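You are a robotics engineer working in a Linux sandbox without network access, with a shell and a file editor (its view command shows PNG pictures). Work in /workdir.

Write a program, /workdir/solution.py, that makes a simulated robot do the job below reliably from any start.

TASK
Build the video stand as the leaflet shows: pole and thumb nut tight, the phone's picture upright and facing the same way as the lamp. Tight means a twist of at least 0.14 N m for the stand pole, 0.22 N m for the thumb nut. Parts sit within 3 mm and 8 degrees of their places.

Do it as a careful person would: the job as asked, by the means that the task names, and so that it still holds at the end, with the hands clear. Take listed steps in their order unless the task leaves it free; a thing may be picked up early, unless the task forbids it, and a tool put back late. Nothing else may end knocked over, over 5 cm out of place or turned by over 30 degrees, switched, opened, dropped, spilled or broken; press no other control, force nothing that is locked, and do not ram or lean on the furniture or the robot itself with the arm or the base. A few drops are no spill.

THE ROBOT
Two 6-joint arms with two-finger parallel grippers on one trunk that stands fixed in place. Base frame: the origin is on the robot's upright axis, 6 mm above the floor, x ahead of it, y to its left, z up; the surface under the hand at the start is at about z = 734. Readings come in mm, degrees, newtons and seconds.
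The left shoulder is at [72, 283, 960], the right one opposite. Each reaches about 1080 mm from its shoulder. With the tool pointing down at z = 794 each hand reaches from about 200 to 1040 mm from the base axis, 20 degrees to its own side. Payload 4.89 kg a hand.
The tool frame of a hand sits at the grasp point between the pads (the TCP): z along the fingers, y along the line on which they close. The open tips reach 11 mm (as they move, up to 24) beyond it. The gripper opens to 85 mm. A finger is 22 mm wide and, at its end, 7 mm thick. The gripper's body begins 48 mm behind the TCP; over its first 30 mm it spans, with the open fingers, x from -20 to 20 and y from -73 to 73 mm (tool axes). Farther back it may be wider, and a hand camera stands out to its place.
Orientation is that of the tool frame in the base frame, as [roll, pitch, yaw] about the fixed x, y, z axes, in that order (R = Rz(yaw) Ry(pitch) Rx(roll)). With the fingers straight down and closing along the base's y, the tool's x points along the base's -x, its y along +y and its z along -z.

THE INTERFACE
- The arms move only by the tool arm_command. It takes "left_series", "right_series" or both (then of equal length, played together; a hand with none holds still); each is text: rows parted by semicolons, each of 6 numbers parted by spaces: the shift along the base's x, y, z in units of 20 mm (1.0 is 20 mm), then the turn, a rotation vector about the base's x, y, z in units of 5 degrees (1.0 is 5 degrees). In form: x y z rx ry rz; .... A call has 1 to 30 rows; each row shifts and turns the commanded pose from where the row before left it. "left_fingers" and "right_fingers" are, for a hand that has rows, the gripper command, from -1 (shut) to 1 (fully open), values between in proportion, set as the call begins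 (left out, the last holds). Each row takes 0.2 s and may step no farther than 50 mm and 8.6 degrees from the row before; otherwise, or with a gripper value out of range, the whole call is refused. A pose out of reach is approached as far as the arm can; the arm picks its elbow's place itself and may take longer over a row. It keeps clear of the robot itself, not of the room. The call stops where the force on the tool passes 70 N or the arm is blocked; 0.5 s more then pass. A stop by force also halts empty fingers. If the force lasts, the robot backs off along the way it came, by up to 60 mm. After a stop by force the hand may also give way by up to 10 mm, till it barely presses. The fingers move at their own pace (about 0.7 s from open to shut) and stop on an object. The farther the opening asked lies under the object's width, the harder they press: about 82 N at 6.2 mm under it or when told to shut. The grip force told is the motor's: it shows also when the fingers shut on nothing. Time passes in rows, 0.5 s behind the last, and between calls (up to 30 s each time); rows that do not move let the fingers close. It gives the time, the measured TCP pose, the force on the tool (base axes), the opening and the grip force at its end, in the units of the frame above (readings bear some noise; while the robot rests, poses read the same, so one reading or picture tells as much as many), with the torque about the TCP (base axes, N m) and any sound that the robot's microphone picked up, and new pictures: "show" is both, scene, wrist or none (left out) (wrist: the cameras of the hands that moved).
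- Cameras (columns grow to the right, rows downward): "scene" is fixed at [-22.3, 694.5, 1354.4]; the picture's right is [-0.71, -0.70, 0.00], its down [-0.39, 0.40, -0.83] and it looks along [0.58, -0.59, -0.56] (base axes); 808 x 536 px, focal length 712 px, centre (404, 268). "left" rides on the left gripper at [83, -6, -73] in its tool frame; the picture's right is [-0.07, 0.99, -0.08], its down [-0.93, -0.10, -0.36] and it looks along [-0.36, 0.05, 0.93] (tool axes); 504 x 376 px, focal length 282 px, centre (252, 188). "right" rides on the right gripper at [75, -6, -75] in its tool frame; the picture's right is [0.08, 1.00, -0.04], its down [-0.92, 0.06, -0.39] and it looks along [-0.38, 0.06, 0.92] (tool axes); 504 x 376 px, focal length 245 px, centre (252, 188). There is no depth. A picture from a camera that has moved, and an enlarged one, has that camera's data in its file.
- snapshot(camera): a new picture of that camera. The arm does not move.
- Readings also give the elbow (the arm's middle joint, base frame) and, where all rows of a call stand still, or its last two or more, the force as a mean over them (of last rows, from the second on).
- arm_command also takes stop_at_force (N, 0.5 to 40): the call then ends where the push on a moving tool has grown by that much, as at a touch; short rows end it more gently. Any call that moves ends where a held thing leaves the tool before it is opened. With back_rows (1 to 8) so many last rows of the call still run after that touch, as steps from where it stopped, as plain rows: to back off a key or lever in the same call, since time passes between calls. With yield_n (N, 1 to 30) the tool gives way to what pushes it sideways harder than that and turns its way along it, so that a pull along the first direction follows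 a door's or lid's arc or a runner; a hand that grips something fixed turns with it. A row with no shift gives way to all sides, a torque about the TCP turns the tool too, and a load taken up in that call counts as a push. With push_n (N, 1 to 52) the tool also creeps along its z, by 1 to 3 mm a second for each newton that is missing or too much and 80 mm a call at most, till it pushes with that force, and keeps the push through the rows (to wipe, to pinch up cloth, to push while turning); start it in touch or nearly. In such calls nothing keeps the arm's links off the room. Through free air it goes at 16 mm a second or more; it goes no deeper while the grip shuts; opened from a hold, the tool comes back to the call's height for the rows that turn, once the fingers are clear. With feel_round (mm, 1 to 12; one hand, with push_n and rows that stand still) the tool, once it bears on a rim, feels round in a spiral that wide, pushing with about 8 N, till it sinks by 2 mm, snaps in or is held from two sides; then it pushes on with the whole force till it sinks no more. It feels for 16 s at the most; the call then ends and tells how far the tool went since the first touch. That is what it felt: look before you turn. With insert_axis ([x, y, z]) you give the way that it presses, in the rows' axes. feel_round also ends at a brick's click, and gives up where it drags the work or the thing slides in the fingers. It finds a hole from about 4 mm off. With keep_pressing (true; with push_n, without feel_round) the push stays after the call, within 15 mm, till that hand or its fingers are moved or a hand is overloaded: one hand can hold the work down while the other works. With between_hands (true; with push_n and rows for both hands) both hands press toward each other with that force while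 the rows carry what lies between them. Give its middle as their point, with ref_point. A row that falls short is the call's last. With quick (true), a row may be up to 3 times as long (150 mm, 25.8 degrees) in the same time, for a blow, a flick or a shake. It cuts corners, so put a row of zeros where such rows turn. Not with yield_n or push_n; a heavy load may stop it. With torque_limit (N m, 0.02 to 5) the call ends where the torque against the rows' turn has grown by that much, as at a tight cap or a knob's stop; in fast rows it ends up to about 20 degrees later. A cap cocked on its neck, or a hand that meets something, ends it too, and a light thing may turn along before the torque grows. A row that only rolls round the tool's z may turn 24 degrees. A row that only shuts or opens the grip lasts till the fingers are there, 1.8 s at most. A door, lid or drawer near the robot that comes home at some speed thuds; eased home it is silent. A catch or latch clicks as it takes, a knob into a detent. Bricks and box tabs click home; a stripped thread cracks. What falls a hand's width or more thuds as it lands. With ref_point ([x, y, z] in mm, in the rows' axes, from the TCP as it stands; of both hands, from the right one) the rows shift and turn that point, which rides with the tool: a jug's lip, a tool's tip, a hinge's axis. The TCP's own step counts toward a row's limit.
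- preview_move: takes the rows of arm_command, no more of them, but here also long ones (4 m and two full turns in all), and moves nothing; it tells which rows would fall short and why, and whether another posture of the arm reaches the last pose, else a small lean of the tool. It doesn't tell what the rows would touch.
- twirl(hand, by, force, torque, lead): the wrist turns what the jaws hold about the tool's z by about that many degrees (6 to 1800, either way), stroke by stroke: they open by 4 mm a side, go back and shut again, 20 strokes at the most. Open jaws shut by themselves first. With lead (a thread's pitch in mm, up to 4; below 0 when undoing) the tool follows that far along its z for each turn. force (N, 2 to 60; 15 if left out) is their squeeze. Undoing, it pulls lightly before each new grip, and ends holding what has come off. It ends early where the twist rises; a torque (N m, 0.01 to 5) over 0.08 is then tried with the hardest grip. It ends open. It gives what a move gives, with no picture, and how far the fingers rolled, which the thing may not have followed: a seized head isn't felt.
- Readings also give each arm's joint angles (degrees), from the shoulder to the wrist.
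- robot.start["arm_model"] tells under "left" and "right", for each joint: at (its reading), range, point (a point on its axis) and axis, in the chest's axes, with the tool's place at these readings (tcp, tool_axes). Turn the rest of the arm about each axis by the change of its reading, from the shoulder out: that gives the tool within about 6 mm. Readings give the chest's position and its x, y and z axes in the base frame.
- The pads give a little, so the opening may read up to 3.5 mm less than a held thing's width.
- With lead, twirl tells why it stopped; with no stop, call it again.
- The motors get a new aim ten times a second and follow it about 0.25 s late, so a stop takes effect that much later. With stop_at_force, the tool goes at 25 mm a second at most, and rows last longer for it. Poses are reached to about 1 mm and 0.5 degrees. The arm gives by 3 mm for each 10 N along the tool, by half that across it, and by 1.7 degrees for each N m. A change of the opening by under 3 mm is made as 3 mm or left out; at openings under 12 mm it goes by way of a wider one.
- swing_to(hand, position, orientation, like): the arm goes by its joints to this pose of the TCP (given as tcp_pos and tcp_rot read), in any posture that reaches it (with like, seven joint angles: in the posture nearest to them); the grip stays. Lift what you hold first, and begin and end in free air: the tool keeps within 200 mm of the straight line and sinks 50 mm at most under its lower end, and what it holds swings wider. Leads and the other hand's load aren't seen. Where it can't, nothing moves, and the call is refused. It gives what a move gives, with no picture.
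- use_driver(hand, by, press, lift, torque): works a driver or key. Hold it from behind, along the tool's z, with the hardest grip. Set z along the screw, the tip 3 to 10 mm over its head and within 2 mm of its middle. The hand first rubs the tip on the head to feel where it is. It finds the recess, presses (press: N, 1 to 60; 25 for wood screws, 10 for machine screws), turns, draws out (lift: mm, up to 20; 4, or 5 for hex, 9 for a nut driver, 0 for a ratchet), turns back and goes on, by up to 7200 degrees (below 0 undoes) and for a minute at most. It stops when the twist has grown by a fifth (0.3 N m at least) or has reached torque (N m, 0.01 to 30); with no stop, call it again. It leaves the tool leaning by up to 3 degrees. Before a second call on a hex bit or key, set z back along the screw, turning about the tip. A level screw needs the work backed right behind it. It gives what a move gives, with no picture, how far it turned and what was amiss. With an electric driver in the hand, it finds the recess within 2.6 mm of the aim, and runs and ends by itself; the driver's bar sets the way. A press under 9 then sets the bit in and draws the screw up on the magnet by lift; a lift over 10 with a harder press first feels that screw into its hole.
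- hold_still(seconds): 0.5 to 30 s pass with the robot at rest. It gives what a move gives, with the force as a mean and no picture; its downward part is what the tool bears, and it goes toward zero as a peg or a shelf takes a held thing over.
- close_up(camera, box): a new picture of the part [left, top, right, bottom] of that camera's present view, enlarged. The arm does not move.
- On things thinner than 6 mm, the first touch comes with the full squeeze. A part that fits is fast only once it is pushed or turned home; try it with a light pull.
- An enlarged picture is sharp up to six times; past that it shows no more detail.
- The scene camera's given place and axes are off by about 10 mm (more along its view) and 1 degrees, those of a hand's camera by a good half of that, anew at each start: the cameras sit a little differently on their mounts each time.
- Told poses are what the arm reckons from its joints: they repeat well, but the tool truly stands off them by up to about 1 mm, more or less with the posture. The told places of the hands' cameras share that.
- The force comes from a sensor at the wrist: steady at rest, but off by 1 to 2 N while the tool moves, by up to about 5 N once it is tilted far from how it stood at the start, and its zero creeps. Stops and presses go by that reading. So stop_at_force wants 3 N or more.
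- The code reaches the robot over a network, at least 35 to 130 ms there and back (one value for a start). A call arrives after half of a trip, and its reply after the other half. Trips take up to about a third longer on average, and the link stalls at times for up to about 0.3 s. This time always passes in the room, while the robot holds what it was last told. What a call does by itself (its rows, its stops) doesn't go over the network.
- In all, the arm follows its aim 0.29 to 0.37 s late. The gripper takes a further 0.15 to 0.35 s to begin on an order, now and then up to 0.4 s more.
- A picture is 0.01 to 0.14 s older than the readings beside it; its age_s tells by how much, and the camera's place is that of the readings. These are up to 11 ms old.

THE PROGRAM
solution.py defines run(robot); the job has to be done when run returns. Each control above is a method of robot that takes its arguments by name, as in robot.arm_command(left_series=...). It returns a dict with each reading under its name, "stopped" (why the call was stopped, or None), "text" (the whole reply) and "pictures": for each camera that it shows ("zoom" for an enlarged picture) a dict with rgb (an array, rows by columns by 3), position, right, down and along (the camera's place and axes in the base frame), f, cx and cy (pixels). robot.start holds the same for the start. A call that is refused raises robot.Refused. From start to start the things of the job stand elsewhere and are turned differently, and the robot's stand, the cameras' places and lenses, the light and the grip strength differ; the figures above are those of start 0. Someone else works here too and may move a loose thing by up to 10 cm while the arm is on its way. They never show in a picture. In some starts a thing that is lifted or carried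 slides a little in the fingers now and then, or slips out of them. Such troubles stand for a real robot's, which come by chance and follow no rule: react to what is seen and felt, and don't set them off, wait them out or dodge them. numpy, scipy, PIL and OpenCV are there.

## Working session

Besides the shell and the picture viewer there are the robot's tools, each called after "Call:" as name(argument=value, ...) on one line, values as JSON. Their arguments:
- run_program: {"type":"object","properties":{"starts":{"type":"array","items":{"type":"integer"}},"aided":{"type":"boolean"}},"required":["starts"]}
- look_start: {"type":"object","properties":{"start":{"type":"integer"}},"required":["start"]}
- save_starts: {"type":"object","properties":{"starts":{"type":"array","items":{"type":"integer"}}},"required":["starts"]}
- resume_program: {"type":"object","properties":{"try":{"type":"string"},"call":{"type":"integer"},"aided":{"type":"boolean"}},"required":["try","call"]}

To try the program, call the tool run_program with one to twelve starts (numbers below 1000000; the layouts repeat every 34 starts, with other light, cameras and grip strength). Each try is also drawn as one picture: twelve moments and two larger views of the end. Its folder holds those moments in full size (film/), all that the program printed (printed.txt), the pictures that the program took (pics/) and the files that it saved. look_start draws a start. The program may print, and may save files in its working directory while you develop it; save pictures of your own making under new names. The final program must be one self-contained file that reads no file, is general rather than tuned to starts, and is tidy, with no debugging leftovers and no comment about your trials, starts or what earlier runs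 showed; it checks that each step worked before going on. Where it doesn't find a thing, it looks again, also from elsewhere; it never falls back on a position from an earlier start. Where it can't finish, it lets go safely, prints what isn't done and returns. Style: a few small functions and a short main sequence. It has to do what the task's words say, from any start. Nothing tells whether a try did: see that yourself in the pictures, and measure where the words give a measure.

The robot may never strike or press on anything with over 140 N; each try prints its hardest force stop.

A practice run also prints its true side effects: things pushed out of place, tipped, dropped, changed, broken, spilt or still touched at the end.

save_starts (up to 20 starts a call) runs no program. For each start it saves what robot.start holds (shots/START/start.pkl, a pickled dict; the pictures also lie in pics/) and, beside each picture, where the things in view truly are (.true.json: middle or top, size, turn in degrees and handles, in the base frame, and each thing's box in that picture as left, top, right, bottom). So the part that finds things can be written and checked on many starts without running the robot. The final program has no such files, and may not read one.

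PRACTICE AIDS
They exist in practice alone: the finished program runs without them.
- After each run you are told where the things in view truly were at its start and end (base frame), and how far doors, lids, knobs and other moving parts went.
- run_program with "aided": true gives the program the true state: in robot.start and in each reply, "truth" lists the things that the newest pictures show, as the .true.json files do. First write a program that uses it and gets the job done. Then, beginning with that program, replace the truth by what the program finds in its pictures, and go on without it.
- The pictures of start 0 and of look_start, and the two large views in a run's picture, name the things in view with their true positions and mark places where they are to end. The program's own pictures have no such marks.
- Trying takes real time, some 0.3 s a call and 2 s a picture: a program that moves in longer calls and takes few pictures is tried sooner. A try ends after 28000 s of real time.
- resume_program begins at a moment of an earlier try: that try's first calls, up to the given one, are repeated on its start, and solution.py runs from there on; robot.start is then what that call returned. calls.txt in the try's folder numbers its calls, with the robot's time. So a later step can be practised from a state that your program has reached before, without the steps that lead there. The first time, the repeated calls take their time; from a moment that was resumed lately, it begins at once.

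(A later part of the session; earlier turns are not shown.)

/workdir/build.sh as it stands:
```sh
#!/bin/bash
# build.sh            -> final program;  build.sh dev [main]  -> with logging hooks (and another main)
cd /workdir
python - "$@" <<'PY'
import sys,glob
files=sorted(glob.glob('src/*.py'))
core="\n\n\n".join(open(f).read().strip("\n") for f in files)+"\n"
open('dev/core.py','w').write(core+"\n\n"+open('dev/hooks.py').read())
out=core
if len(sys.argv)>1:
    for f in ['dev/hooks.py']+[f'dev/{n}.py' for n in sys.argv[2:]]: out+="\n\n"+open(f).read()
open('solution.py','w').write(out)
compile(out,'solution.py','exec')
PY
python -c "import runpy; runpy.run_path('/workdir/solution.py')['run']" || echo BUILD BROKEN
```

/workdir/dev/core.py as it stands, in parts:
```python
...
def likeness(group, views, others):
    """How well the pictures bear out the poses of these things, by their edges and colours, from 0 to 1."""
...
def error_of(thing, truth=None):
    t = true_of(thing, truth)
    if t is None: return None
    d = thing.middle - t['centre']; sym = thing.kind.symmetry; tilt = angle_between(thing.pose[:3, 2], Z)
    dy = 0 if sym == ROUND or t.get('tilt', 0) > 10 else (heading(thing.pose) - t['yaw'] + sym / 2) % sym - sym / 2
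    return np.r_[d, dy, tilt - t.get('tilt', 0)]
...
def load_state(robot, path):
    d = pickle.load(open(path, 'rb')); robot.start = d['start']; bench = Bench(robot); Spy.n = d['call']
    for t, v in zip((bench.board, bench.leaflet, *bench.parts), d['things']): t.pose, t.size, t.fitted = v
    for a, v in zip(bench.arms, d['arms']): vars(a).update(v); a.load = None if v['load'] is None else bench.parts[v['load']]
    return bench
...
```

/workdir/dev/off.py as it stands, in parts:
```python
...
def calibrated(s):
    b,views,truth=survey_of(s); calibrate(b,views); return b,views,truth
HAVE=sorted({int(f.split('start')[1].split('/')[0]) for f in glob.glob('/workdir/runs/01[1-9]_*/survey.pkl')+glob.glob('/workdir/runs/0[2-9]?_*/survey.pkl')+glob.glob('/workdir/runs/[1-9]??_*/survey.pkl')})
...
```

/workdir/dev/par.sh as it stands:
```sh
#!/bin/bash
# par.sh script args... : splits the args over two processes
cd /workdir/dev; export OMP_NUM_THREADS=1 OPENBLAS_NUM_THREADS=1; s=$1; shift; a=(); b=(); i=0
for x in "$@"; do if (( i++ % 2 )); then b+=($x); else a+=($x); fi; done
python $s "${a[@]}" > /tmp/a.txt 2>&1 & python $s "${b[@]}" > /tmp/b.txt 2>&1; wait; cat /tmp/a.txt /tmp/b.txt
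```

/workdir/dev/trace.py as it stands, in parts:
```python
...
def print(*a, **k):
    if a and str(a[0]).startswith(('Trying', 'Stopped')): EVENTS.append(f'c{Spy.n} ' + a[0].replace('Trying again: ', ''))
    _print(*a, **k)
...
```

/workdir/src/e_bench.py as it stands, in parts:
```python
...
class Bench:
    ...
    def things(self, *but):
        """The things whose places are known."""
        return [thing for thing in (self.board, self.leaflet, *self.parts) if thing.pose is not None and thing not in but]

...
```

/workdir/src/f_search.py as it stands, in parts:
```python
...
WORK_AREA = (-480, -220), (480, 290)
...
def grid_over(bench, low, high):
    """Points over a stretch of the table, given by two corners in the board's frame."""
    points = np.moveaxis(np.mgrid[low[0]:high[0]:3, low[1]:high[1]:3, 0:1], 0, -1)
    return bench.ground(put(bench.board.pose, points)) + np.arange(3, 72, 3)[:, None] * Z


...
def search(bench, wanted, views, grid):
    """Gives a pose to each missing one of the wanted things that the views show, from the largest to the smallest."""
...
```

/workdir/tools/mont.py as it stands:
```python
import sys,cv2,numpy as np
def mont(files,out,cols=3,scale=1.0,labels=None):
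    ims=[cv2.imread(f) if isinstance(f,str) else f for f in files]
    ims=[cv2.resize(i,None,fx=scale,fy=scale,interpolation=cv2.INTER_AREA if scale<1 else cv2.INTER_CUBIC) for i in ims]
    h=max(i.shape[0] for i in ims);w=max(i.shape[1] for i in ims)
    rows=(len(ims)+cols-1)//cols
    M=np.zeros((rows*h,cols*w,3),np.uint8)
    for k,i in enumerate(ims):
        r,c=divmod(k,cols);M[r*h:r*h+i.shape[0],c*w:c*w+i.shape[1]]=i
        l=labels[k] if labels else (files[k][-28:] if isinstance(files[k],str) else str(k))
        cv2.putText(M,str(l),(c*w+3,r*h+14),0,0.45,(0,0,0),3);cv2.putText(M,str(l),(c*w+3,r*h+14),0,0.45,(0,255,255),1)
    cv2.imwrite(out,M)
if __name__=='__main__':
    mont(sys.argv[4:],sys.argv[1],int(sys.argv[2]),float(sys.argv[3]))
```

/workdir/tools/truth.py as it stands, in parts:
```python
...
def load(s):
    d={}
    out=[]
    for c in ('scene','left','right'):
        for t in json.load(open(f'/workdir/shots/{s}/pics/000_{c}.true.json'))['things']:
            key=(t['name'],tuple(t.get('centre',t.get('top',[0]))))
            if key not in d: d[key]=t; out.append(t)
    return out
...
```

```bash
cd /workdir && ./build.sh; cp dev/final_v1.py solution.py; cp runs/023_start4/state_survey.pkl dev/rec/state4.pkl; timeout 570 dev/par.sh fake.py $(seq 0 31) 33 > /tmp/fake_new.txt 2>&1; grep -E '^[0-9]+:' /tmp/fake_new.txt | sort -n | grep -E '!!|NOWATCH|VIEWS|FAIL|CRASH|NOPARK|faults [1-9]' | cut -c1-300; grep -c faults /tmp/fake_new.txt
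```

```text
0: d pole r10.7 30/60 DOWN NOWATCH l0.2 0/0; o lamp RELAY r19.3 3/45 l1.2 45/0; ophone r12.4 51/45; | faults 4
4:  riser l1.9 0/0 DOWN l8.3 45/45; ophone !! Trying again: no grip on the microphone is within reach. !! Trying again: no grip on the microphone is within reach. !! Trying again: no grip on the microphone is within reach. !! Trying again: no grip on the microphone is within reach. !! Trying again: 
16:  riser l7.7 60/30 !! Trying again: the left hand found no way to its goal. l7.8 45/45; cradle RELAY l1.8 0/45 r4.6 45/0; | faults 0
33
```

```bash
cd /workdir; grep -n "microphone" runs/023_start4/printed.txt | grep -v "riser\|holder" | cut -c1-200 | head -12; cat > dev/t_sv.py <<'E'
from off import *
for s in sys.argv[1:]:
    b,views,truth=calibrated(s)
    search(b,[b.leaflet],views,grid_over(b,(-100,170),(300,380))); search(b,b.parts,views,grid_over(b,*WORK_AREA))
    out=[]
    for p in b.parts:
        if p.pose is None: out.append(p.name+' MISSING'); continue
        e=error_of(p,truth)
        if e is not None and norm(e[:3])>6: out.append('%s %s like %.2f'%(p.name,e[:3],likeness([p],views,b.things())))
    print(s,len(views),out,flush=True)
E
cd dev; python -c "from off import *; print(*HAVE)" > /tmp/have; cat /tmp/have; timeout 560 ./par.sh t_sv.py $(cat /tmp/have) | sort -n
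```

```text
112:[ 1679| 216|c568] ===== microphone
113:[ 1679| 216|c568] STATE microphone
114:[ 1685| 217|c574]    sight microphone 2 views LOST
116:[ 1728| 222|c619]    sight microphone 2 views [ 0.4 -0.4  0.7  0.   0. ]
117:[ 1729| 223|c619] grasp microphone right cost 0.1 w 19.6 lean 0/0 err [ 0.4 -0.4  0.7  0.   0. ]
118:[ 1732| 223|c622]    fit grasp microphone 0.51 moved [-0.3 -0.  -0.1] [-0.  -0.   1.6]
123:The microphone is in its place.
170:[ 2047| 244|c790]    fit measure windscreen 0.56 moved [-0.8  0.5  0.1] [ 1.5  1.1 -4.8] microphone 0.41 moved [0.7 0.7 0.2] [-0.   0.   0.2]
172:[ 2115| 245|c799]    fit sits windscreen 0.52 moved [-0.6 -0.4  3.1] [-0.5  3.5 -0.4] microphone 0.34 moved [ 0.2 -0.4 -0.4] [-0.   0.   0.1]
0 1 2 3 4 8 9 10 16 21 24 33
```

```bash
cat /tmp/a.txt /tmp/b.txt; ps aux --sort=-%cpu | head -6 | cut -c1-200; free -m
```

```text
0 10 []
2 10 []
4 10 []
9 9 []
16 10 []
1 10 []
3 9 []
8 10 []
10 10 []
21 10 []
USER       PID %CPU %MEM    VSZ   RSS TTY      STAT START   TIME COMMAND
root         1  0.4  0.3  66856 14824 ?        S<Ll Jan04   5:27 /process_api --firecracker-init --addr 0.0.0.0:2024 --max-ws-buffer-size 32768 --block-local-connections --log-vsock-port 5002 --contro
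root     10731  0.2  0.0      0     0 ?        I    03:10   1:32 [kdamond.0]
root        51  0.2  0.0      0     0 ?        S    Jan04   3:19 [kswapd0]
root        15  0.0  0.0      0     0 ?        I    Jan04   0:17 [rcu_preempt]
               total        used        free      shared  buff/cache   available
Mem:            3984         343        3546          13         355        3640
Swap:              0           0           0
```

```bash
cd /workdir/dev && python - <<'E'
from off import *
for f in sorted(glob.glob('/workdir/runs/0[23]*_start*/state_survey.pkl')):
    s=f.split('start')[1].split('/')[0]
    if not os.path.exists(f'/workdir/shots/{s}'): continue
    b=load_state(NS(Refused=KeyboardInterrupt),f); T={}
    for c in ('scene','left','right'):
        j=json.load(open(f'/workdir/shots/{s}/pics/000_{c}.true.json')); j=j if isinstance(j,list) else j['things']
        for t in j: T.setdefault(t['name'],[]).append(t)
    out=[]
    for p in b.parts:
        if p.pose is None: out.append(p.name+' MISSING'); continue
        e=error_of(p,T)
        if e is not None and norm(e[:3])>8 and not ('riser' in p.name and len({tuple(t['centre']) for t in T['riser']})<2): out.append('%s %s'%(p.name,e[:3]))
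    print(f.split('/')[3],out or '',end='; ')
E
```

```text
020_start16 ; 020_start3 ; 023_start0 ['microphone [-166.7  273.5  -13.4]']; 023_start1 ; 023_start2 ; 023_start4 ['microphone [ -9.3 497.2 -40.9]']; 023_start8 ; 023_start9 ; 026_start0 ; 026_start1 ; 026_start21 ; 026_start33 ; 026_start9 ; 028_start1 ; 028_start10 ; 028_start16 ; 028_start21 ; 028_start3 ; 030_start11 ; 030_start12 ; 030_start5 ; 030_start6 ; 030_start7 ; 034_start13 ; 034_start14 ; 034_start15 ; 034_start17 ; 034_start18 ; 035_start13 ; 035_start19 ; 035_start20 ; 035_start22 ; 035_start23 ; 038_start24 ; 038_start25 ; 038_start26 ; 038_start27 ; 038_start28 ; 039_start25 ; 039_start27 ['video lamp MISSING']; 039_start29 ; 039_start30 ; 039_start31 ; 
```

```bash
cd /workdir && ./build.sh && cp solution.py dev/final_v2.py && python -m pyflakes solution.py 2>&1 | head; awk 'length>132' solution.py | wc -l; grep -n "open(\|pickle\|truth" solution.py; wc -l solution.py
```

```text
python3.13: No module named pyflakes
0
1836 solution.py
```

Call:
run_program(starts=[253548,372090,640058,168712,51924])

```text
start 253548: the program ran to its end; ended at 1610 s after 781 calls; force stops 0; side effects: none; picture: runs/058_start253548/film.png
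truly, at the start (base frame, mm): stand foot middle [526.0, -29.0, 765.0], turned -98.0 degrees; cross bar middle [405.0, -24.0, 757.0], turned 91.0 degrees; riser middle [617.0, -136.0, 759.0], turned 33.0 degrees; riser middle [568.0, -306.0, 770.0], turned -56.0 degrees; phone cradle middle [528.0, 171.0, 767.0], turned 176.0 degrees; demo phone middle [531.0, -275.0, 782.0], turned 82.0 degrees; video lamp middle [686.0, 185.0, 768.0], turned -160.0 degrees; amber diffuser middle [349.0, -189.0, 778.0], turned -98.0 degrees; lamp battery middle [573.0, -207.0, 779.0], turned 102.0 degrees; microphone holder middle [275.0, -206.0, 753.0], turned 61.0 degrees; microphone middle [396.0, -395.0, 749.0], turned -175.0 degrees; windscreen middle [367.0, -417.0, 757.0]; stand pole middle [662.0, 100.0, 752.0], turned -43.0 degrees; thumb nut middle [379.0, 220.0, 759.0], turned -54.0 degrees; beige work board middle [472.0, -47.0, 752.0], turned -98.0 degrees; video stand leaflet middle [796.0, -82.0, 873.0], turned -99.0 degrees
truly, at the end (base frame, mm): stand foot middle [528.0, -30.0, 765.0], turned -88.0 degrees; cross bar middle [509.0, -28.0, 830.0], turned -95.0 degrees; riser middle [520.0, -128.0, 843.0], turned -5.0 degrees; riser middle [537.0, 68.0, 843.0], turned -95.0 degrees; phone cradle middle [483.0, -26.0, 840.0], turned 85.0 degrees; demo phone middle [483.0, -26.0, 872.0], turned -95.0 degrees; video lamp middle [542.0, 68.0, 879.0], turned -95.0 degrees; amber diffuser middle [530.0, 70.0, 893.0], turned -95.0 degrees; lamp battery middle [551.0, 68.0, 894.0], turned 85.0 degrees; microphone holder middle [520.0, -128.0, 868.0], turned 87.0 degrees; microphone middle [520.0, -128.0, 898.0], turned -73.0 degrees; windscreen middle [520.0,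 -128.0, 922.0]; stand pole middle [528.0, -30.0, 807.0], turned 108.0 degrees; thumb nut middle [528.0, -30.0, 843.0], turned 111.0 degrees
The stand pole is in its place.
The cross bar is in its place.
The thumb nut is in its place.
The lamp's riser is in its place.
The microphone's riser is in its place.
The phone cradle is in its place.
The microphone holder is in its place.
The video lamp is in its place.
The microphone is in its place.
The amber diffuser is in its place.
The lamp battery is in its place.
The windscreen is in its place.
The demo phone is in its place.
The amber diffuser is in its place.
The lamp battery is in its place.
The windscreen is in its place.
The demo phone is in its place.
The video stand is built.

start 372090: the program ran to its end; ended at 1715 s after 809 calls; force stops 0; side effects: none; picture: runs/058_start372090/film.png
truly, at the start (base frame, mm): stand foot middle [646.0, -131.0, 771.0], turned -82.0 degrees; cross bar middle [518.0, -116.0, 763.0], turned 91.0 degrees; riser middle [722.0, 184.0, 756.0], turned -40.0 degrees; riser middle [774.0, -160.0, 765.0], turned -29.0 degrees; phone cradle middle [747.0, 55.0, 761.0], turned 90.0 degrees; demo phone middle [691.0, -331.0, 788.0], turned 91.0 degrees; video lamp middle [675.0, 47.0, 786.0], turned 161.0 degrees; amber diffuser middle [511.0, -279.0, 785.0], turned -82.0 degrees; lamp battery middle [551.0, -287.0, 785.0], turned 47.0 degrees; microphone holder middle [601.0, -10.0, 774.0], turned 2.0 degrees; microphone middle [651.0, -472.0, 777.0], turned -137.0 degrees; windscreen middle [568.0, -490.0, 764.0]; stand pole middle [608.0, 147.0, 770.0], turned 55.0 degrees; thumb nut middle [387.0, 141.0, 754.0], turned 101.0 degrees; beige work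 board middle [592.0, -108.0, 759.0], turned -82.0 degrees
truly, at the end (base frame, mm): stand foot middle [647.0, -131.0, 771.0], turned -78.0 degrees; cross bar middle [638.0, -114.0, 836.0], turned -153.0 degrees; riser middle [736.0, -86.0, 850.0], turned -153.0 degrees; riser middle [559.0, -177.0, 850.0], turned -63.0 degrees; phone cradle middle [626.0, -92.0, 846.0], turned 27.0 degrees; demo phone middle [626.0, -92.0, 878.0], turned -153.0 degrees; video lamp middle [738.0, -90.0, 886.0], turned -153.0 degrees; amber diffuser middle [732.0, -80.0, 900.0], turned 27.0 degrees; lamp battery middle [742.0, -99.0, 901.0], turned 27.0 degrees; microphone holder middle [559.0, -177.0, 875.0], turned 30.0 degrees; microphone middle [558.0, -177.0, 905.0], turned -142.0 degrees; windscreen middle [559.0, -177.0, 929.0]; stand pole middle [647.0, -131.0, 813.0], turned -137.0 degrees; thumb nut middle [647.0, -131.0, 850.0], turned 124.0 degrees
The stand pole is in its place.
The cross bar is in its place.
The thumb nut is in its place.
The lamp's riser is in its place.
The microphone's riser is in its place.
The phone cradle is in its place.
The microphone holder is in its place.
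The video lamp is in its place.
The microphone is in its place.
The amber diffuser is in its place.
The lamp battery is in its place.
The windscreen is in its place.
The demo phone is in its place.
The amber diffuser is in its place.
The lamp battery is in its place.
The windscreen is in its place.
The demo phone is in its place.
The video stand is built.

start 640058: the program ran to its end; ended at 2261 s after 1151 calls; force stops 2, the hardest at 70 N; side effects: none; picture: runs/058_start640058/film.png
truly, at the start (base frame, mm): stand foot middle [447.0, -88.0, 758.0], turned -173.0 degrees; cross bar middle [341.0, -38.0, 750.0], turned 92.0 degrees; riser middle [384.0, 149.0, 764.0], turned 34.0 degrees; riser middle [598.0, 81.0, 752.0], turned -13.0 degrees; phone cradle middle [335.0, 160.0, 760.0], turned 111.0 degrees; demo phone middle [532.0, -263.0, 776.0], turned 92.0 degrees; video lamp middle [532.0, 223.0, 774.0], turned 168.0 degrees; amber diffuser middle [327.0, -207.0, 773.0], turned -88.0 degrees; lamp battery middle [492.0, -282.0, 773.0], turned -69.0 degrees; microphone holder middle [366.0, -177.0, 762.0], turned -9.0 degrees; microphone middle [479.0, -390.0, 765.0], turned -14.0 degrees; windscreen middle [552.0, -84.0, 763.0]; stand pole middle [434.0, 126.0, 757.0], turned 20.0 degrees; thumb nut middle [325.0, 302.0, 743.0], turned 111.0 degrees; video stand leaflet middle [765.0, 1.0, 865.0], turned -83.0 degrees; beige work board middle [430.0, -35.0, 745.0], turned -88.0 degrees
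truly, at the end (base frame, mm): stand foot middle [447.0, -88.0, 758.0], turned -168.0 degrees; cross bar middle [426.0, -86.0, 827.0], turned -93.0 degrees; riser middle [442.0, -192.0, 842.0], turned -3.0 degrees; riser middle [452.0, 17.0, 842.0], turned -3.0 degrees; phone cradle middle [399.0, -85.0, 838.0], turned 88.0 degrees; demo phone middle [532.0, -263.0, 776.0], turned 92.0 degrees; video lamp middle [457.0, 17.0, 880.0], turned -93.0 degrees; amber diffuser middle [338.0, 64.0, 746.0], turned -51.0 degrees; lamp battery middle [492.0, -282.0, 773.0], turned -69.0 degrees; microphone holder middle [442.0, -192.0, 868.0], turned -2.0 degrees; microphone middle [442.0, -192.0, 900.0], turned -18.0 degrees; windscreen middle [552.0, -84.0, 763.0]; stand pole middle [447.0, -88.0, 803.0], turned 42.0 degrees; thumb nut middle [447.0, -88.0, 841.0], turned -57.0 degrees
Trying again: the stand pole slipped out of the fingers.
The stand pole is in its place.
The cross bar is in its place.
The thumb nut is in its place.
The lamp's riser is in its place.
The microphone's riser is in its place.
The phone cradle is in its place.
The microphone holder is in its place.
The video lamp is in its place.
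The microphone is in its place.
Trying again: the amber diffuser slipped out of the fingers.
Trying again: the fingers missed the amber diffuser.
Trying again: the fingers missed the amber diffuser.
Trying again: the fingers missed the amber diffuser.
Trying again: the fingers missed the amber diffuser.
Trying again: the fingers missed the amber diffuser.
Trying again: the fingers missed the amber diffuser.
Trying again: the fingers missed the amber diffuser.
Trying again: the fingers missed the amber diffuser.
Trying again: the fingers missed the amber diffuser.
Stopped: the amber diffuser could not be fitted. Not fitted: amber diffuser, lamp battery, windscreen, demo phone

start 168712: the program ran to its end; ended at 1986 s after 966 calls; force stops 0; side effects: none; picture: runs/058_start168712/film.png
truly, at the start (base frame, mm): stand foot middle [570.0, 35.0, 775.0], turned -123.0 degrees; cross bar middle [427.0, 91.0, 767.0], turned 97.0 degrees; riser middle [305.0, 342.0, 781.0], turned 98.0 degrees; riser middle [676.0, 160.0, 759.0], turned 107.0 degrees; phone cradle middle [615.0, 348.0, 758.0], turned -72.0 degrees; demo phone middle [638.0, -101.0, 793.0], turned 103.0 degrees; video lamp middle [495.0, 328.0, 791.0], turned -95.0 degrees; amber diffuser middle [430.0, -86.0, 789.0], turned -77.0 degrees; lamp battery middle [408.0, -120.0, 790.0], turned 43.0 degrees; microphone holder middle [543.0, 232.0, 779.0], turned -60.0 degrees; microphone middle [626.0, -189.0, 793.0], turned 140.0 degrees; windscreen middle [522.0, -247.0, 768.0]; stand pole middle [411.0, 353.0, 774.0], turned -28.0 degrees; thumb nut middle [314.0, 245.0, 769.0], turned 66.0 degrees; beige work board middle [496.0, 98.0, 762.0], turned -77.0 degrees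; video stand leaflet middle [829.0, 142.0, 882.0], turned -86.0 degrees
truly, at the end (base frame, mm): stand foot middle [573.0, 33.0, 775.0], turned -121.0 degrees; cross bar middle [563.0, 52.0, 843.0], turned -152.0 degrees; riser middle [483.0, -15.0, 857.0], turned 118.0 degrees; riser middle [663.0, 82.0, 857.0], turned 28.0 degrees; phone cradle middle [551.0, 75.0, 853.0], turned -152.0 degrees; demo phone middle [551.0, 75.0, 886.0], turned -152.0 degrees; video lamp middle [665.0, 78.0, 895.0], turned -152.0 degrees; amber diffuser middle [660.0, 89.0, 909.0], turned 28.0 degrees; lamp battery middle [670.0, 69.0, 909.0], turned 28.0 degrees; microphone holder middle [483.0, -15.0, 882.0], turned -62.0 degrees; microphone middle [483.0, -15.0, 914.0], turned 141.0 degrees; windscreen middle [483.0, -15.0, 938.0]; stand pole middle [573.0, 33.0, 819.0], turned 62.0 degrees; thumb nut middle [573.0, 33.0, 856.0], turned 63.0 degrees
The stand pole is in its place.
The cross bar is in its place.
The thumb nut is in its place.
The lamp's riser is in its place.
The microphone's riser is in its place.
The phone cradle is in its place.
The microphone holder is in its place.
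The video lamp is in its place.
The microphone is in its place.
Trying again: the amber diffuser is no longer where it was.
Trying again: the amber diffuser is no longer where it was.
Trying again: the amber diffuser is no longer where it was.
Trying again: the amber diffuser is no longer where it was.
Trying again: the amber diffuser is no longer where it was.
The amber diffuser is in its place.
The lamp battery is in its place.
The windscreen is in its place.
The demo phone is in its place.
The amber diffuser is in its place.
The lamp battery is in its place.
The windscreen is in its place.
The demo phone is in its place.
The video stand is built.

start 51924: the program ran to its end; ended at 1441 s after 754 calls; force stops 0; side effects: none; picture: runs/058_start51924/film.png
truly, at the start (base frame, mm): stand foot middle [637.0, -18.0, 763.0], turned -66.0 degrees; cross bar middle [524.0, -37.0, 756.0], turned 96.0 degrees; riser middle [643.0, -331.0, 769.0], turned 59.0 degrees; riser middle [513.0, -327.0, 769.0], turned 51.0 degrees; phone cradle middle [447.0, 233.0, 765.0], turned 89.0 degrees; demo phone middle [723.0, -240.0, 781.0], turned 96.0 degrees; video lamp middle [686.0, 371.0, 767.0], turned 164.0 degrees; amber diffuser middle [521.0, -201.0, 777.0], turned -84.0 degrees; lamp battery middle [791.0, -227.0, 766.0], turned -128.0 degrees; microphone holder middle [777.0, -280.0, 767.0], turned -134.0 degrees; microphone middle [578.0, 112.0, 781.0], turned -57.0 degrees; windscreen middle [663.0, -166.0, 768.0]; stand pole middle [714.0, 73.0, 762.0], turned -8.0 degrees; thumb nut middle [776.0, 251.0, 746.0], turned -80.0 degrees; beige work board middle [607.0, -28.0, 751.0], turned -84.0 degrees
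truly, at the end (base frame, mm): stand foot middle [638.0, -18.0, 763.0], turned -58.0 degrees; cross bar middle [625.0, -3.0, 830.0], turned -138.0 degrees; riser middle [564.0, -86.0, 844.0], turned 40.0 degrees; riser middle [714.0, 50.0, 844.0], turned 42.0 degrees; phone cradle middle [607.0, 16.0, 840.0], turned 43.0 degrees; demo phone middle [607.0, 16.0, 873.0], turned -137.0 degrees; video lamp middle [717.0, 47.0, 881.0], turned -138.0 degrees; amber diffuser middle [709.0, 56.0, 895.0], turned -138.0 degrees; lamp battery middle [723.0, 40.0, 895.0], turned -138.0 degrees; microphone holder middle [564.0, -86.0, 869.0], turned -140.0 degrees; microphone middle [564.0, -86.0, 900.0], turned -64.0 degrees; windscreen middle [564.0, -86.0, 924.0]; stand pole middle [638.0, -18.0, 806.0], turned -36.0 degrees; thumb nut middle [638.0, -18.0, 843.0], turned 28.0 degrees
The stand pole is in its place.
The cross bar is in its place.
The thumb nut is in its place.
The lamp's riser is in its place.
The microphone's riser is in its place.
The phone cradle is in its place.
The microphone holder is in its place.
The video lamp is in its place.
The microphone is in its place.
The amber diffuser is in its place.
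The lamp battery is in its place.
The windscreen is in its place.
The demo phone is in its place.
The amber diffuser is in its place.
The lamp battery is in its place.
The windscreen is in its place.
The demo phone is in its place.
The video stand is built.
```

```bash
cd /workdir; grep -v "close_up$\|hold_still$\|arm_command$" runs/058_start640058/calls.txt | head -20; awk '{t=$2; if (t-p>9) printf "%s(%.0f) ", $1, t-p; p=t}' runs/058_start640058/calls.txt; echo; sed -n '560,760p' runs/058_start640058/calls.txt | awk '{printf "%s:%s:%s ", $1, $2, substr($4,1,1)}'; cat tools/sheet2.py
```

```text
270 522.7 s twirl
271 560.5 s twirl
423 902.9 s twirl
424 980.3 s twirl
64(35) 131(10) 170(9) 270(68) 271(38) 360(10) 423(66) 424(77) 
560:1214.2:a 561:1215.3:a 562:1216.5:a 563:1217.7:a 564:1219.8:a 565:1221.4:a 566:1223.6:a 567:1226.6:a 568:1227.7:h 569:1230.8:a 570:1231.9:h 571:1232.0:c 572:1232.2:c 573:1234.7:a 574:1235.9:a 575:1237.0:a 576:1240.1:a 577:1241.4:a 578:1243.2:a 579:1243.3:c 580:1243.4:c 581:1248.1:a 582:1249.2:h 583:1249.3:c 584:1255.4:a 585:1256.5:h 586:1256.6:c 587:1262.9:a 588:1267.8:a 589:1268.9:h 590:1269.0:c 591:1274.7:a 592:1275.8:h 593:1275.8:c 594:1279.0:a 595:1283.7:a 596:1284.8:h 597:1284.9:c 598:1286.1:a 599:1287.3:a 600:1288.4:a 601:1289.6:a 602:1291.7:a 603:1294.0:a 604:1296.0:a 605:1298.4:a 606:1299.5:h 607:1301.8:a 608:1305.8:a 609:1306.9:h 610:1307.0:c 611:1307.2:c 612:1309.8:a 613:1311.0:a 614:1312.1:a 615:1313.3:a 616:1316.5:a 617:1317.9:a 618:1319.7:a 619:1319.8:c 620:1319.9:c 621:1322.1:a 622:1326.2:a 623:1328.2:a 624:1329.3:h 625:1329.4:c 626:1335.7:a 627:1336.8:h 628:1336.9:c 629:1340.6:a 630:1341.7:h 631:1341.8:c 632:1344.8:a 633:1345.9:h 634:1346.0:c 635:1350.7:a 636:1351.8:a 637:1354.0:a 638:1355.2:h 639:1355.2:c 640:1356.5:a 641:1357.6:a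 642:1358.8:a 643:1360.0:a 644:1362.1:a 645:1364.3:a 646:1366.3:a 647:1370.6:a 648:1371.7:h 649:1374.8:a 650:1375.9:h 651:1376.0:c 652:1376.1:c 653:1378.6:a 654:1379.8:a 655:1381.0:a 656:1382.1:a 657:1385.4:a 658:1386.7:a 659:1388.5:a 660:1388.6:c 661:1388.7:c 662:1390.8:a 663:1391.9:h 664:1392.0:c 665:1397.7:a 666:1398.8:h 667:1398.8:c 668:1405.3:a 669:1406.4:h 670:1406.5:c 671:1410.4:a 672:1411.5:h 673:1411.6:c 674:1416.1:a 675:1417.8:a 676:1420.9:a 677:1422.0:h 678:1422.1:c 679:1423.3:a 680:1424.5:a 681:1425.6:a 682:1426.8:a 683:1428.9:a 684:1431.2:a 685:1433.3:a 686:1436.4:a 687:1437.5:h 688:1438.9:a 689:1442.7:a 690:1443.8:h 691:1443.9:c 692:1444.0:c 693:1446.4:a 694:1447.6:a 695:1448.8:a 696:1450.0:a 697:1454.0:a 698:1455.4:a 699:1457.2:a 700:1457.3:c 701:1457.4:c 702:1459.4:a 703:1463.4:a 704:1466.2:a 705:1467.3:h 706:1467.4:c 707:1473.3:a 708:1474.4:h 709:1474.5:c 710:1481.5:a 711:1482.6:h 712:1482.7:c 713:1486.7:a 714:1487.8:h 715:1487.9:c 716:1490.0:a 717:1494.4:a 718:1495.5:h 719:1495.6:c 720:1496.8:a 721:1498.0:a 722:1499.1:a 723:1500.3:a 724:1502.4:a 725:1504.0:a 726:1507.2:a 727:1510.0:a 728:1512.0:a 729:1514.7:a 730:1515.8:h 731:1515.9:c 732:1521.8:a 733:1522.9:h 734:1523.0:c 735:1526.4:a 736:1527.5:h 737:1527.6:c 738:1530.6:a 739:1531.7:h 740:1531.8:c 741:1539.7:a 742:1543.5:a 743:1544.6:h 744:1544.7:c 745:1544.8:c 746:1544.9:c 747:1545.0:c 748:1549.1:a 749:1550.2:h 750:1550.3:c 751:1550.4:c 752:1550.5:c 753:1550.6:c 754:1557.0:a 755:1558.1:h 756:1558.2:c 757:1558.3:c 758:1558.4:c 759:1558.5:c 760:1562.2:a import sys,glob,cv2,numpy as np
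d=glob.glob(f'runs/{sys.argv[1]}*')[0]; out=sys.argv[2]; ids=sys.argv[3:]
ims=[]
for i in ids:
    p=glob.glob(f'{d}/pics/{int(i):03d}_*.png')[0]
    im=cv2.resize(cv2.imread(p),(390,291)); cv2.putText(im,i,(5,20),0,.6,(0,255,255),2); ims.append(im)
while len(ims)%4: ims.append(ims[0]*0)
cv2.imwrite(f'view/{out}.png',np.vstack([np.hstack(ims[k:k+4]) for k in range(0,len(ims),4)]))
```

View /workdir/runs/058_start640058/film.png

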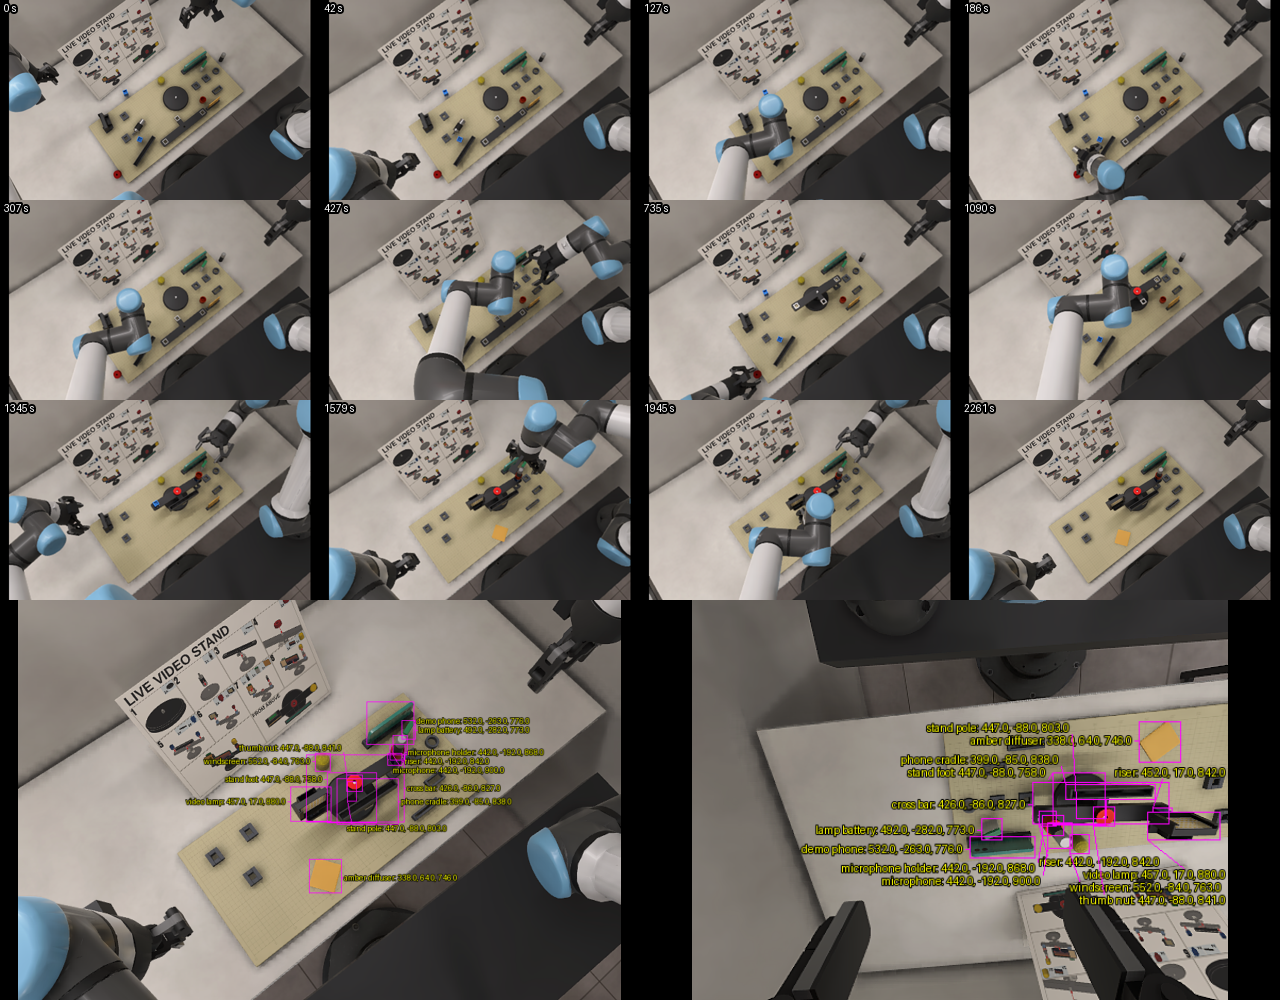

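```bash
cd /workdir && sed -n '760,1151p' runs/058_start640058/calls.txt | awk '{printf "%s:%.1f%s ", $1, $2-p, substr($4,1,1); p=$2}'; echo; sed -n '62,272p' runs/058_start640058/calls.txt | awk '{if ($4=="arm_command") printf "%s:%.1f ", $1, $2-p; else printf "%s ",substr($4,1,1); p=$2}'; cat > solution.py <<'E'
def run(robot):
    s = robot.start
    print([l for l in s["text"].split("\n") if not l.startswith(("truth", "chest"))])
    r = robot.snapshot(camera="left")
    print([t for t in r.get("truth", []) if "diff" in t["name"] or "board" in t["name"]])
E
```

```text
760:1562.2a 761:2.4a 762:1.1h 763:0.1c 764:0.1c 765:0.1c 766:0.1c 767:4.1a 768:1.1h 769:0.1c 770:0.1c 771:0.1c 772:0.1c 773:6.8a 774:1.0a 775:1.1h 776:0.1c 777:0.1c 778:0.1c 779:0.1c 780:7.1a 781:1.1h 782:0.1c 783:5.3a 784:1.1h 785:0.1c 786:4.8a 787:2.0a 788:4.6a 789:1.1h 790:2.4a 791:4.8a 792:1.9a 793:1.8a 794:2.0a 795:3.2a 796:1.1h 797:0.1c 798:3.1a 799:1.1h 800:0.0c 801:5.8a 802:1.1h 803:0.1c 804:0.1c 805:0.1c 806:0.1c 807:4.1a 808:1.1h 809:0.1c 810:0.1c 811:0.3c 812:0.0c 813:6.5a 814:1.1h 815:0.1c 816:0.1c 817:0.1c 818:0.1c 819:3.7a 820:2.4a 821:1.1h 822:0.1c 823:0.1c 824:0.1c 825:0.1c 826:4.0a 827:1.1h 828:0.1c 829:0.2c 830:0.1c 831:0.1c 832:6.8a 833:1.0a 834:1.1h 835:0.1c 836:0.1c 837:0.1c 838:0.1c 839:7.0a 840:1.1h 841:0.1c 842:5.3a 843:1.1h 844:0.1c 845:2.5a 846:4.5a 847:1.1h 848:2.4a 849:4.8a 850:1.9a 851:1.8a 852:3.6a 853:1.1h 854:0.1c 855:2.9a 856:1.1h 857:0.1c 858:6.2a 859:2.8a 860:1.1h 861:0.1c 862:0.1c 863:0.1c 864:0.1c 865:4.1a 866:1.1h 867:0.1c 868:0.1c 869:0.1c 870:0.1c 871:6.5a 872:1.1h 873:0.1c 874:0.1c 875:0.1c 876:0.1c 877:3.6a 878:2.4a 879:1.1h 880:0.1c 881:0.1c 882:0.1c 883:0.1c 884:4.1a 885:1.1h 886:0.1c 887:0.1c 888:0.1c 889:0.1c 890:6.9a 891:0.9a 892:1.1h 893:0.1c 894:0.1c 895:0.1c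 896:0.2c 897:4.1a 898:4.6a 899:1.1h 900:0.1c 901:5.4a 902:1.1h 903:0.1c 904:5.0a 905:2.1a 906:4.9a 907:1.1h 908:2.4a 909:3.5a 910:1.6a 911:1.8a 912:1.8a 913:3.7a 914:1.1h 915:0.1c 916:5.6a 917:1.1h 918:0.1c 919:1.9a 920:2.8a 921:1.1h 922:0.1c 923:1.2a 924:1.2a 925:2.1a 926:2.2a 927:1.2a 928:1.8a 929:2.7a 930:1.0h 931:0.1c 932:6.1a 933:1.1h 934:0.1c 935:4.8a 936:1.4a 937:3.8a 938:1.1h 939:0.1c 940:5.7a 941:1.1h 942:0.1c 943:5.1a 944:2.6a 945:5.5a 946:1.1h 947:2.4a 948:3.6a 949:1.7a 950:1.8a 951:4.6a 952:1.7a 953:3.7a 954:1.1h 955:0.1c 956:3.7a 957:1.1h 958:0.1c 959:5.2a 960:3.1a 961:1.1h 962:0.1c 963:1.2a 964:1.2a 965:1.1a 966:1.2a 967:2.1a 968:2.0a 969:1.4a 970:1.8a 971:2.7a 972:1.1h 973:0.1c 974:5.9a 975:1.1h 976:0.1c 977:2.1a 978:4.2a 979:1.1h 980:0.1c 981:5.7a 982:1.1h 983:0.1c 984:5.0a 985:1.4a 986:3.0a 987:1.1h 988:0.1c 989:1.2a 990:1.2a 991:1.2a 992:1.1a 993:2.2a 994:2.5a 995:2.2a 996:1.7a 997:2.7a 998:1.1h 999:0.1c 1000:5.9a 1001:1.1h 1002:0.1c 1003:2.3a 1004:4.1a 1005:1.1h 1006:0.1c 1007:5.5a 1008:1.1h 1009:0.1c 1010:5.0a 1011:1.3a 1012:2.9a 1013:1.1h 1014:0.1c 1015:1.2a 1016:1.2a 1017:1.2a 1018:1.1a 1019:2.2a 1020:2.3a 1021:1.3a 1022:1.8a 1023:2.6a 1024:1.1h 1025:0.1c 1026:5.9a 1027:1.1h 1028:0.1c 1029:2.2a 1030:3.8a 1031:1.1h 1032:0.1c 1033:5.4a 1034:1.1h 1035:0.1c 1036:5.0a 1037:1.4a 1038:3.1a 1039:1.1h 1040:0.1c 1041:1.2a 1042:1.2a 1043:1.1a 1044:1.2a 1045:2.1a 1046:2.4a 1047:1.4a 1048:1.8a 1049:2.6a 1050:1.1h 1051:0.2c 1052:5.8a 1053:1.1h 1054:0.1c 1055:2.2a 1056:4.1a 1057:1.1h 1058:0.1c 1059:5.8a 1060:1.1h 1061:0.1c 1062:4.9a 1063:1.4a 1064:3.3a 1065:1.1h 1066:0.1c 1067:1.2a 1068:2.2a 1069:3.0a 1070:1.3a 1071:1.8a 1072:2.7a 1073:1.1h 1074:0.1c 1075:5.8a 1076:1.1h 1077:0.1c 1078:2.3a 1079:3.4a 1080:1.1h 1081:0.1c 1082:5.5a 1083:1.1h 1084:0.1c 1085:5.0a 1086:1.4a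 1087:3.7a 1088:1.1h 1089:0.1c 1090:1.2a 1091:1.3a 1092:1.1a 1093:1.2a 1094:2.1a 1095:1.5a 1096:1.1a 1097:1.8a 1098:2.7a 1099:1.1h 1100:0.1c 1101:5.8a 1102:1.1h 1103:0.1c 1104:2.2a 1105:3.9a 1106:1.1h 1107:0.1c 1108:5.5a 1109:1.0h 1110:0.1c 1111:5.1a 1112:1.3a 1113:2.9a 1114:1.1h 1115:0.1c 1116:1.3a 1117:1.1a 1118:2.1a 1119:1.7a 1120:1.3a 1121:1.8a 1122:2.8a 1123:1.1h 1124:2.8a 1125:3.4a 1126:1.1h 1127:0.1c 1128:5.3a 1129:1.1h 1130:0.1c 1131:2.2a 1132:3.8a 1133:1.2h 1134:0.1c 1135:5.4a 1136:1.1h 1137:0.1c 1138:4.4a 1139:1.4a 1140:2.9a 1141:1.1h 1142:0.1c 1143:1.2a 1144:1.2a 1145:1.2a 1146:1.1a 1147:2.2a 1148:1.7a 1149:1.2a 1150:1.7a 1151:4.0a 
c c 64:34.8 h c 67:3.8 h c 70:3.4 h c 73:2.8 h c 76:6.6 77:2.2 78:2.6 h c 81:1.2 82:2.2 83:1.5 84:2.2 85:4.3 h 87:4.5 h c c 91:2.3 92:1.2 93:1.2 94:1.1 95:3.2 96:1.4 97:1.8 98:1.6 99:4.0 h c 102:4.9 h c 105:6.7 106:1.5 107:2.3 h c 110:1.2 111:1.2 112:1.1 113:1.2 114:2.1 115:1.8 116:2.2 117:2.3 118:3.3 h c 121:3.9 h c 124:2.0 125:3.2 h c 128:3.1 h c 131:9.5 132:3.6 h c c c c 138:4.1 h c c c c 144:6.5 h c c c c 150:3.7 151:2.4 h c c c c 157:4.0 h c c c c 163:7.0 164:0.9 h c c c c 170:9.1 h c 173:3.9 h c 176:5.9 177:1.8 178:2.2 h c 181:1.2 182:1.2 183:1.2 184:1.1 185:2.2 186:1.5 187:2.2 188:4.3 h 190:3.9 h c c 194:2.4 195:1.2 196:1.1 197:3.2 198:1.2 199:1.7 200:1.8 201:2.0 h c 204:2.9 h c 207:5.9 208:2.0 209:2.7 h c 212:1.2 213:2.2 214:1.5 215:2.2 216:5.7 h 218:4.4 h c c 222:2.4 223:1.1 224:1.2 225:1.2 226:3.1 227:1.6 228:1.8 229:1.8 230:5.4 h c 233:3.9 h c 236:5.4 237:1.6 238:3.0 h c 241:1.1 242:1.2 243:1.2 244:1.2 245:2.1 246:1.5 247:2.2 248:3.5 h 250:4.0 h c c 254:2.4 255:1.2 256:1.1 257:1.2 258:2.3 259:3.8 260:1.4 261:7.5 262:1.2 263:2.0 264:1.1 265:2.3 266:1.2 267:1.1 268:1.2 269:1.2 t t 272:1.2 
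```

Call:
resume_program(try="058_start640058", call=926, aided=true)

```text
start 640058: the program ran to its end; ended at 1828 s after 1 calls; force stops 1, the hardest at 70 N; side effects: the hand isn't clear of vr cradle; picture: runs/059_start640058/film.png
truly, at the start (base frame, mm): stand foot middle [447.0, -88.0, 758.0], turned -173.0 degrees; cross bar middle [341.0, -38.0, 750.0], turned 92.0 degrees; riser middle [384.0, 149.0, 764.0], turned 34.0 degrees; riser middle [598.0, 81.0, 752.0], turned -13.0 degrees; phone cradle middle [335.0, 160.0, 760.0], turned 111.0 degrees; demo phone middle [532.0, -263.0, 776.0], turned 92.0 degrees; video lamp middle [532.0, 223.0, 774.0], turned 168.0 degrees; amber diffuser middle [327.0, -207.0, 773.0], turned -88.0 degrees; lamp battery middle [492.0, -282.0, 773.0], turned -69.0 degrees; microphone holder middle [366.0, -177.0, 762.0], turned -9.0 degrees; microphone middle [479.0, -390.0, 765.0], turned -14.0 degrees; windscreen middle [552.0, -84.0, 763.0]; stand pole middle [434.0, 126.0, 757.0], turned 20.0 degrees; thumb nut middle [325.0, 302.0, 743.0], turned 111.0 degrees; video stand leaflet middle [765.0, 1.0, 865.0], turned -83.0 degrees; beige work board middle [430.0, -35.0, 745.0], turned -88.0 degrees
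truly, at the end (base frame, mm): stand foot middle [447.0, -88.0, 758.0], turned -168.0 degrees; cross bar middle [426.0, -86.0, 827.0], turned -93.0 degrees; riser middle [442.0, -192.0, 842.0], turned -3.0 degrees; riser middle [452.0, 17.0, 842.0], turned -3.0 degrees; phone cradle middle [399.0, -85.0, 838.0], turned 88.0 degrees; demo phone middle [532.0, -263.0, 776.0], turned 92.0 degrees; video lamp middle [457.0, 17.0, 880.0], turned -93.0 degrees; amber diffuser middle [342.0, 28.0, 746.0], turned -51.0 degrees; lamp battery middle [492.0, -282.0, 773.0], turned -69.0 degrees; microphone holder middle [442.0, -192.0, 868.0], turned -2.0 degrees; microphone middle [442.0, -192.0, 900.0], turned -18.0 degrees; windscreen middle [552.0, -84.0, 763.0]; stand pole middle [447.0, -88.0, 803.0], turned 42.0 degrees; thumb nut middle [447.0, -88.0, 841.0], turned -57.0 degrees; beige work board middle [430.0, -35.0, 745.0], turned -88.0 degrees; video stand leaflet middle [765.0, 1.0, 865.0], turned -83.0 degrees
['t: 1827.5', 'left_tcp_pos: [343.6, 46.4, 767.1]', 'left_tcp_rot: [-179.5, -0.2, -140.1]', 'left_wrist_force: [-0.9, 0.0, 1.1]', 'left_mean force: [-0.73, 0.29, 2.71]', 'left_moment: [0.09, -0.06, -0.01]', 'left_opening: 51.7', 'left_grip_force: 0.0', 'left_joint angles: [36.0, 22.3, 0.0, 129.3, 152.0, 89.7, 76.0]', 'left_elbow: [186.0, 320.1, 1353.0]', 'right_tcp_pos: [329.2, -339.3, 1181.2]', 'right_tcp_rot: [-179.9, -0.2, -179.9]', 'right_wrist_force: [-0.2, 0.5, 1.0]', 'right_mean force: [-0.06, 1.34, 0.63]', 'right_moment: [-0.03, 0.0, -0.01]', 'right_opening: 85.2', 'right_grip_force: 0.0', 'right_joint angles: [-11.6, -32.6, 0.0, 107.0, 74.1, 90.1, -11.7]', 'right_elbow: [-163.0, -366.9, 1318.0]', "left joints allow a turn about the tool's z of: [250.0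, -90.0]", 'stops so far: 1, the hardest at 70 N', 'stopped in row 1 (left hand): the force on the tool passed its limit at 70 N (the readings are from after the stop); the commanded pose is now the measured one']
[{'name': 'amber diffuser', 'centre': [342.0, 28.0, 746.0], 'size': [62.0, 3.0, 57.0], 'yaw': -51.0, 'tilt': 90, 'foot_top_z': [744.0, 747.0]}, {'name': 'beige work board', 'centre': [430.0, -35.0, 745.0], 'size': [658.0, 299.0, 26.0], 'yaw': -88.0, 'tilt': 0, 'foot_top_z': [732.0, 758.0]}]
```

Call:
save_starts(starts=[640058,168712])

```text
shots/640058: start.pkl, pics/000_scene.true.json, pics/000_right.true.json, pics/000_left.true.json
shots/168712: start.pkl, pics/000_scene.true.json, pics/000_right.true.json, pics/000_left.true.json
```

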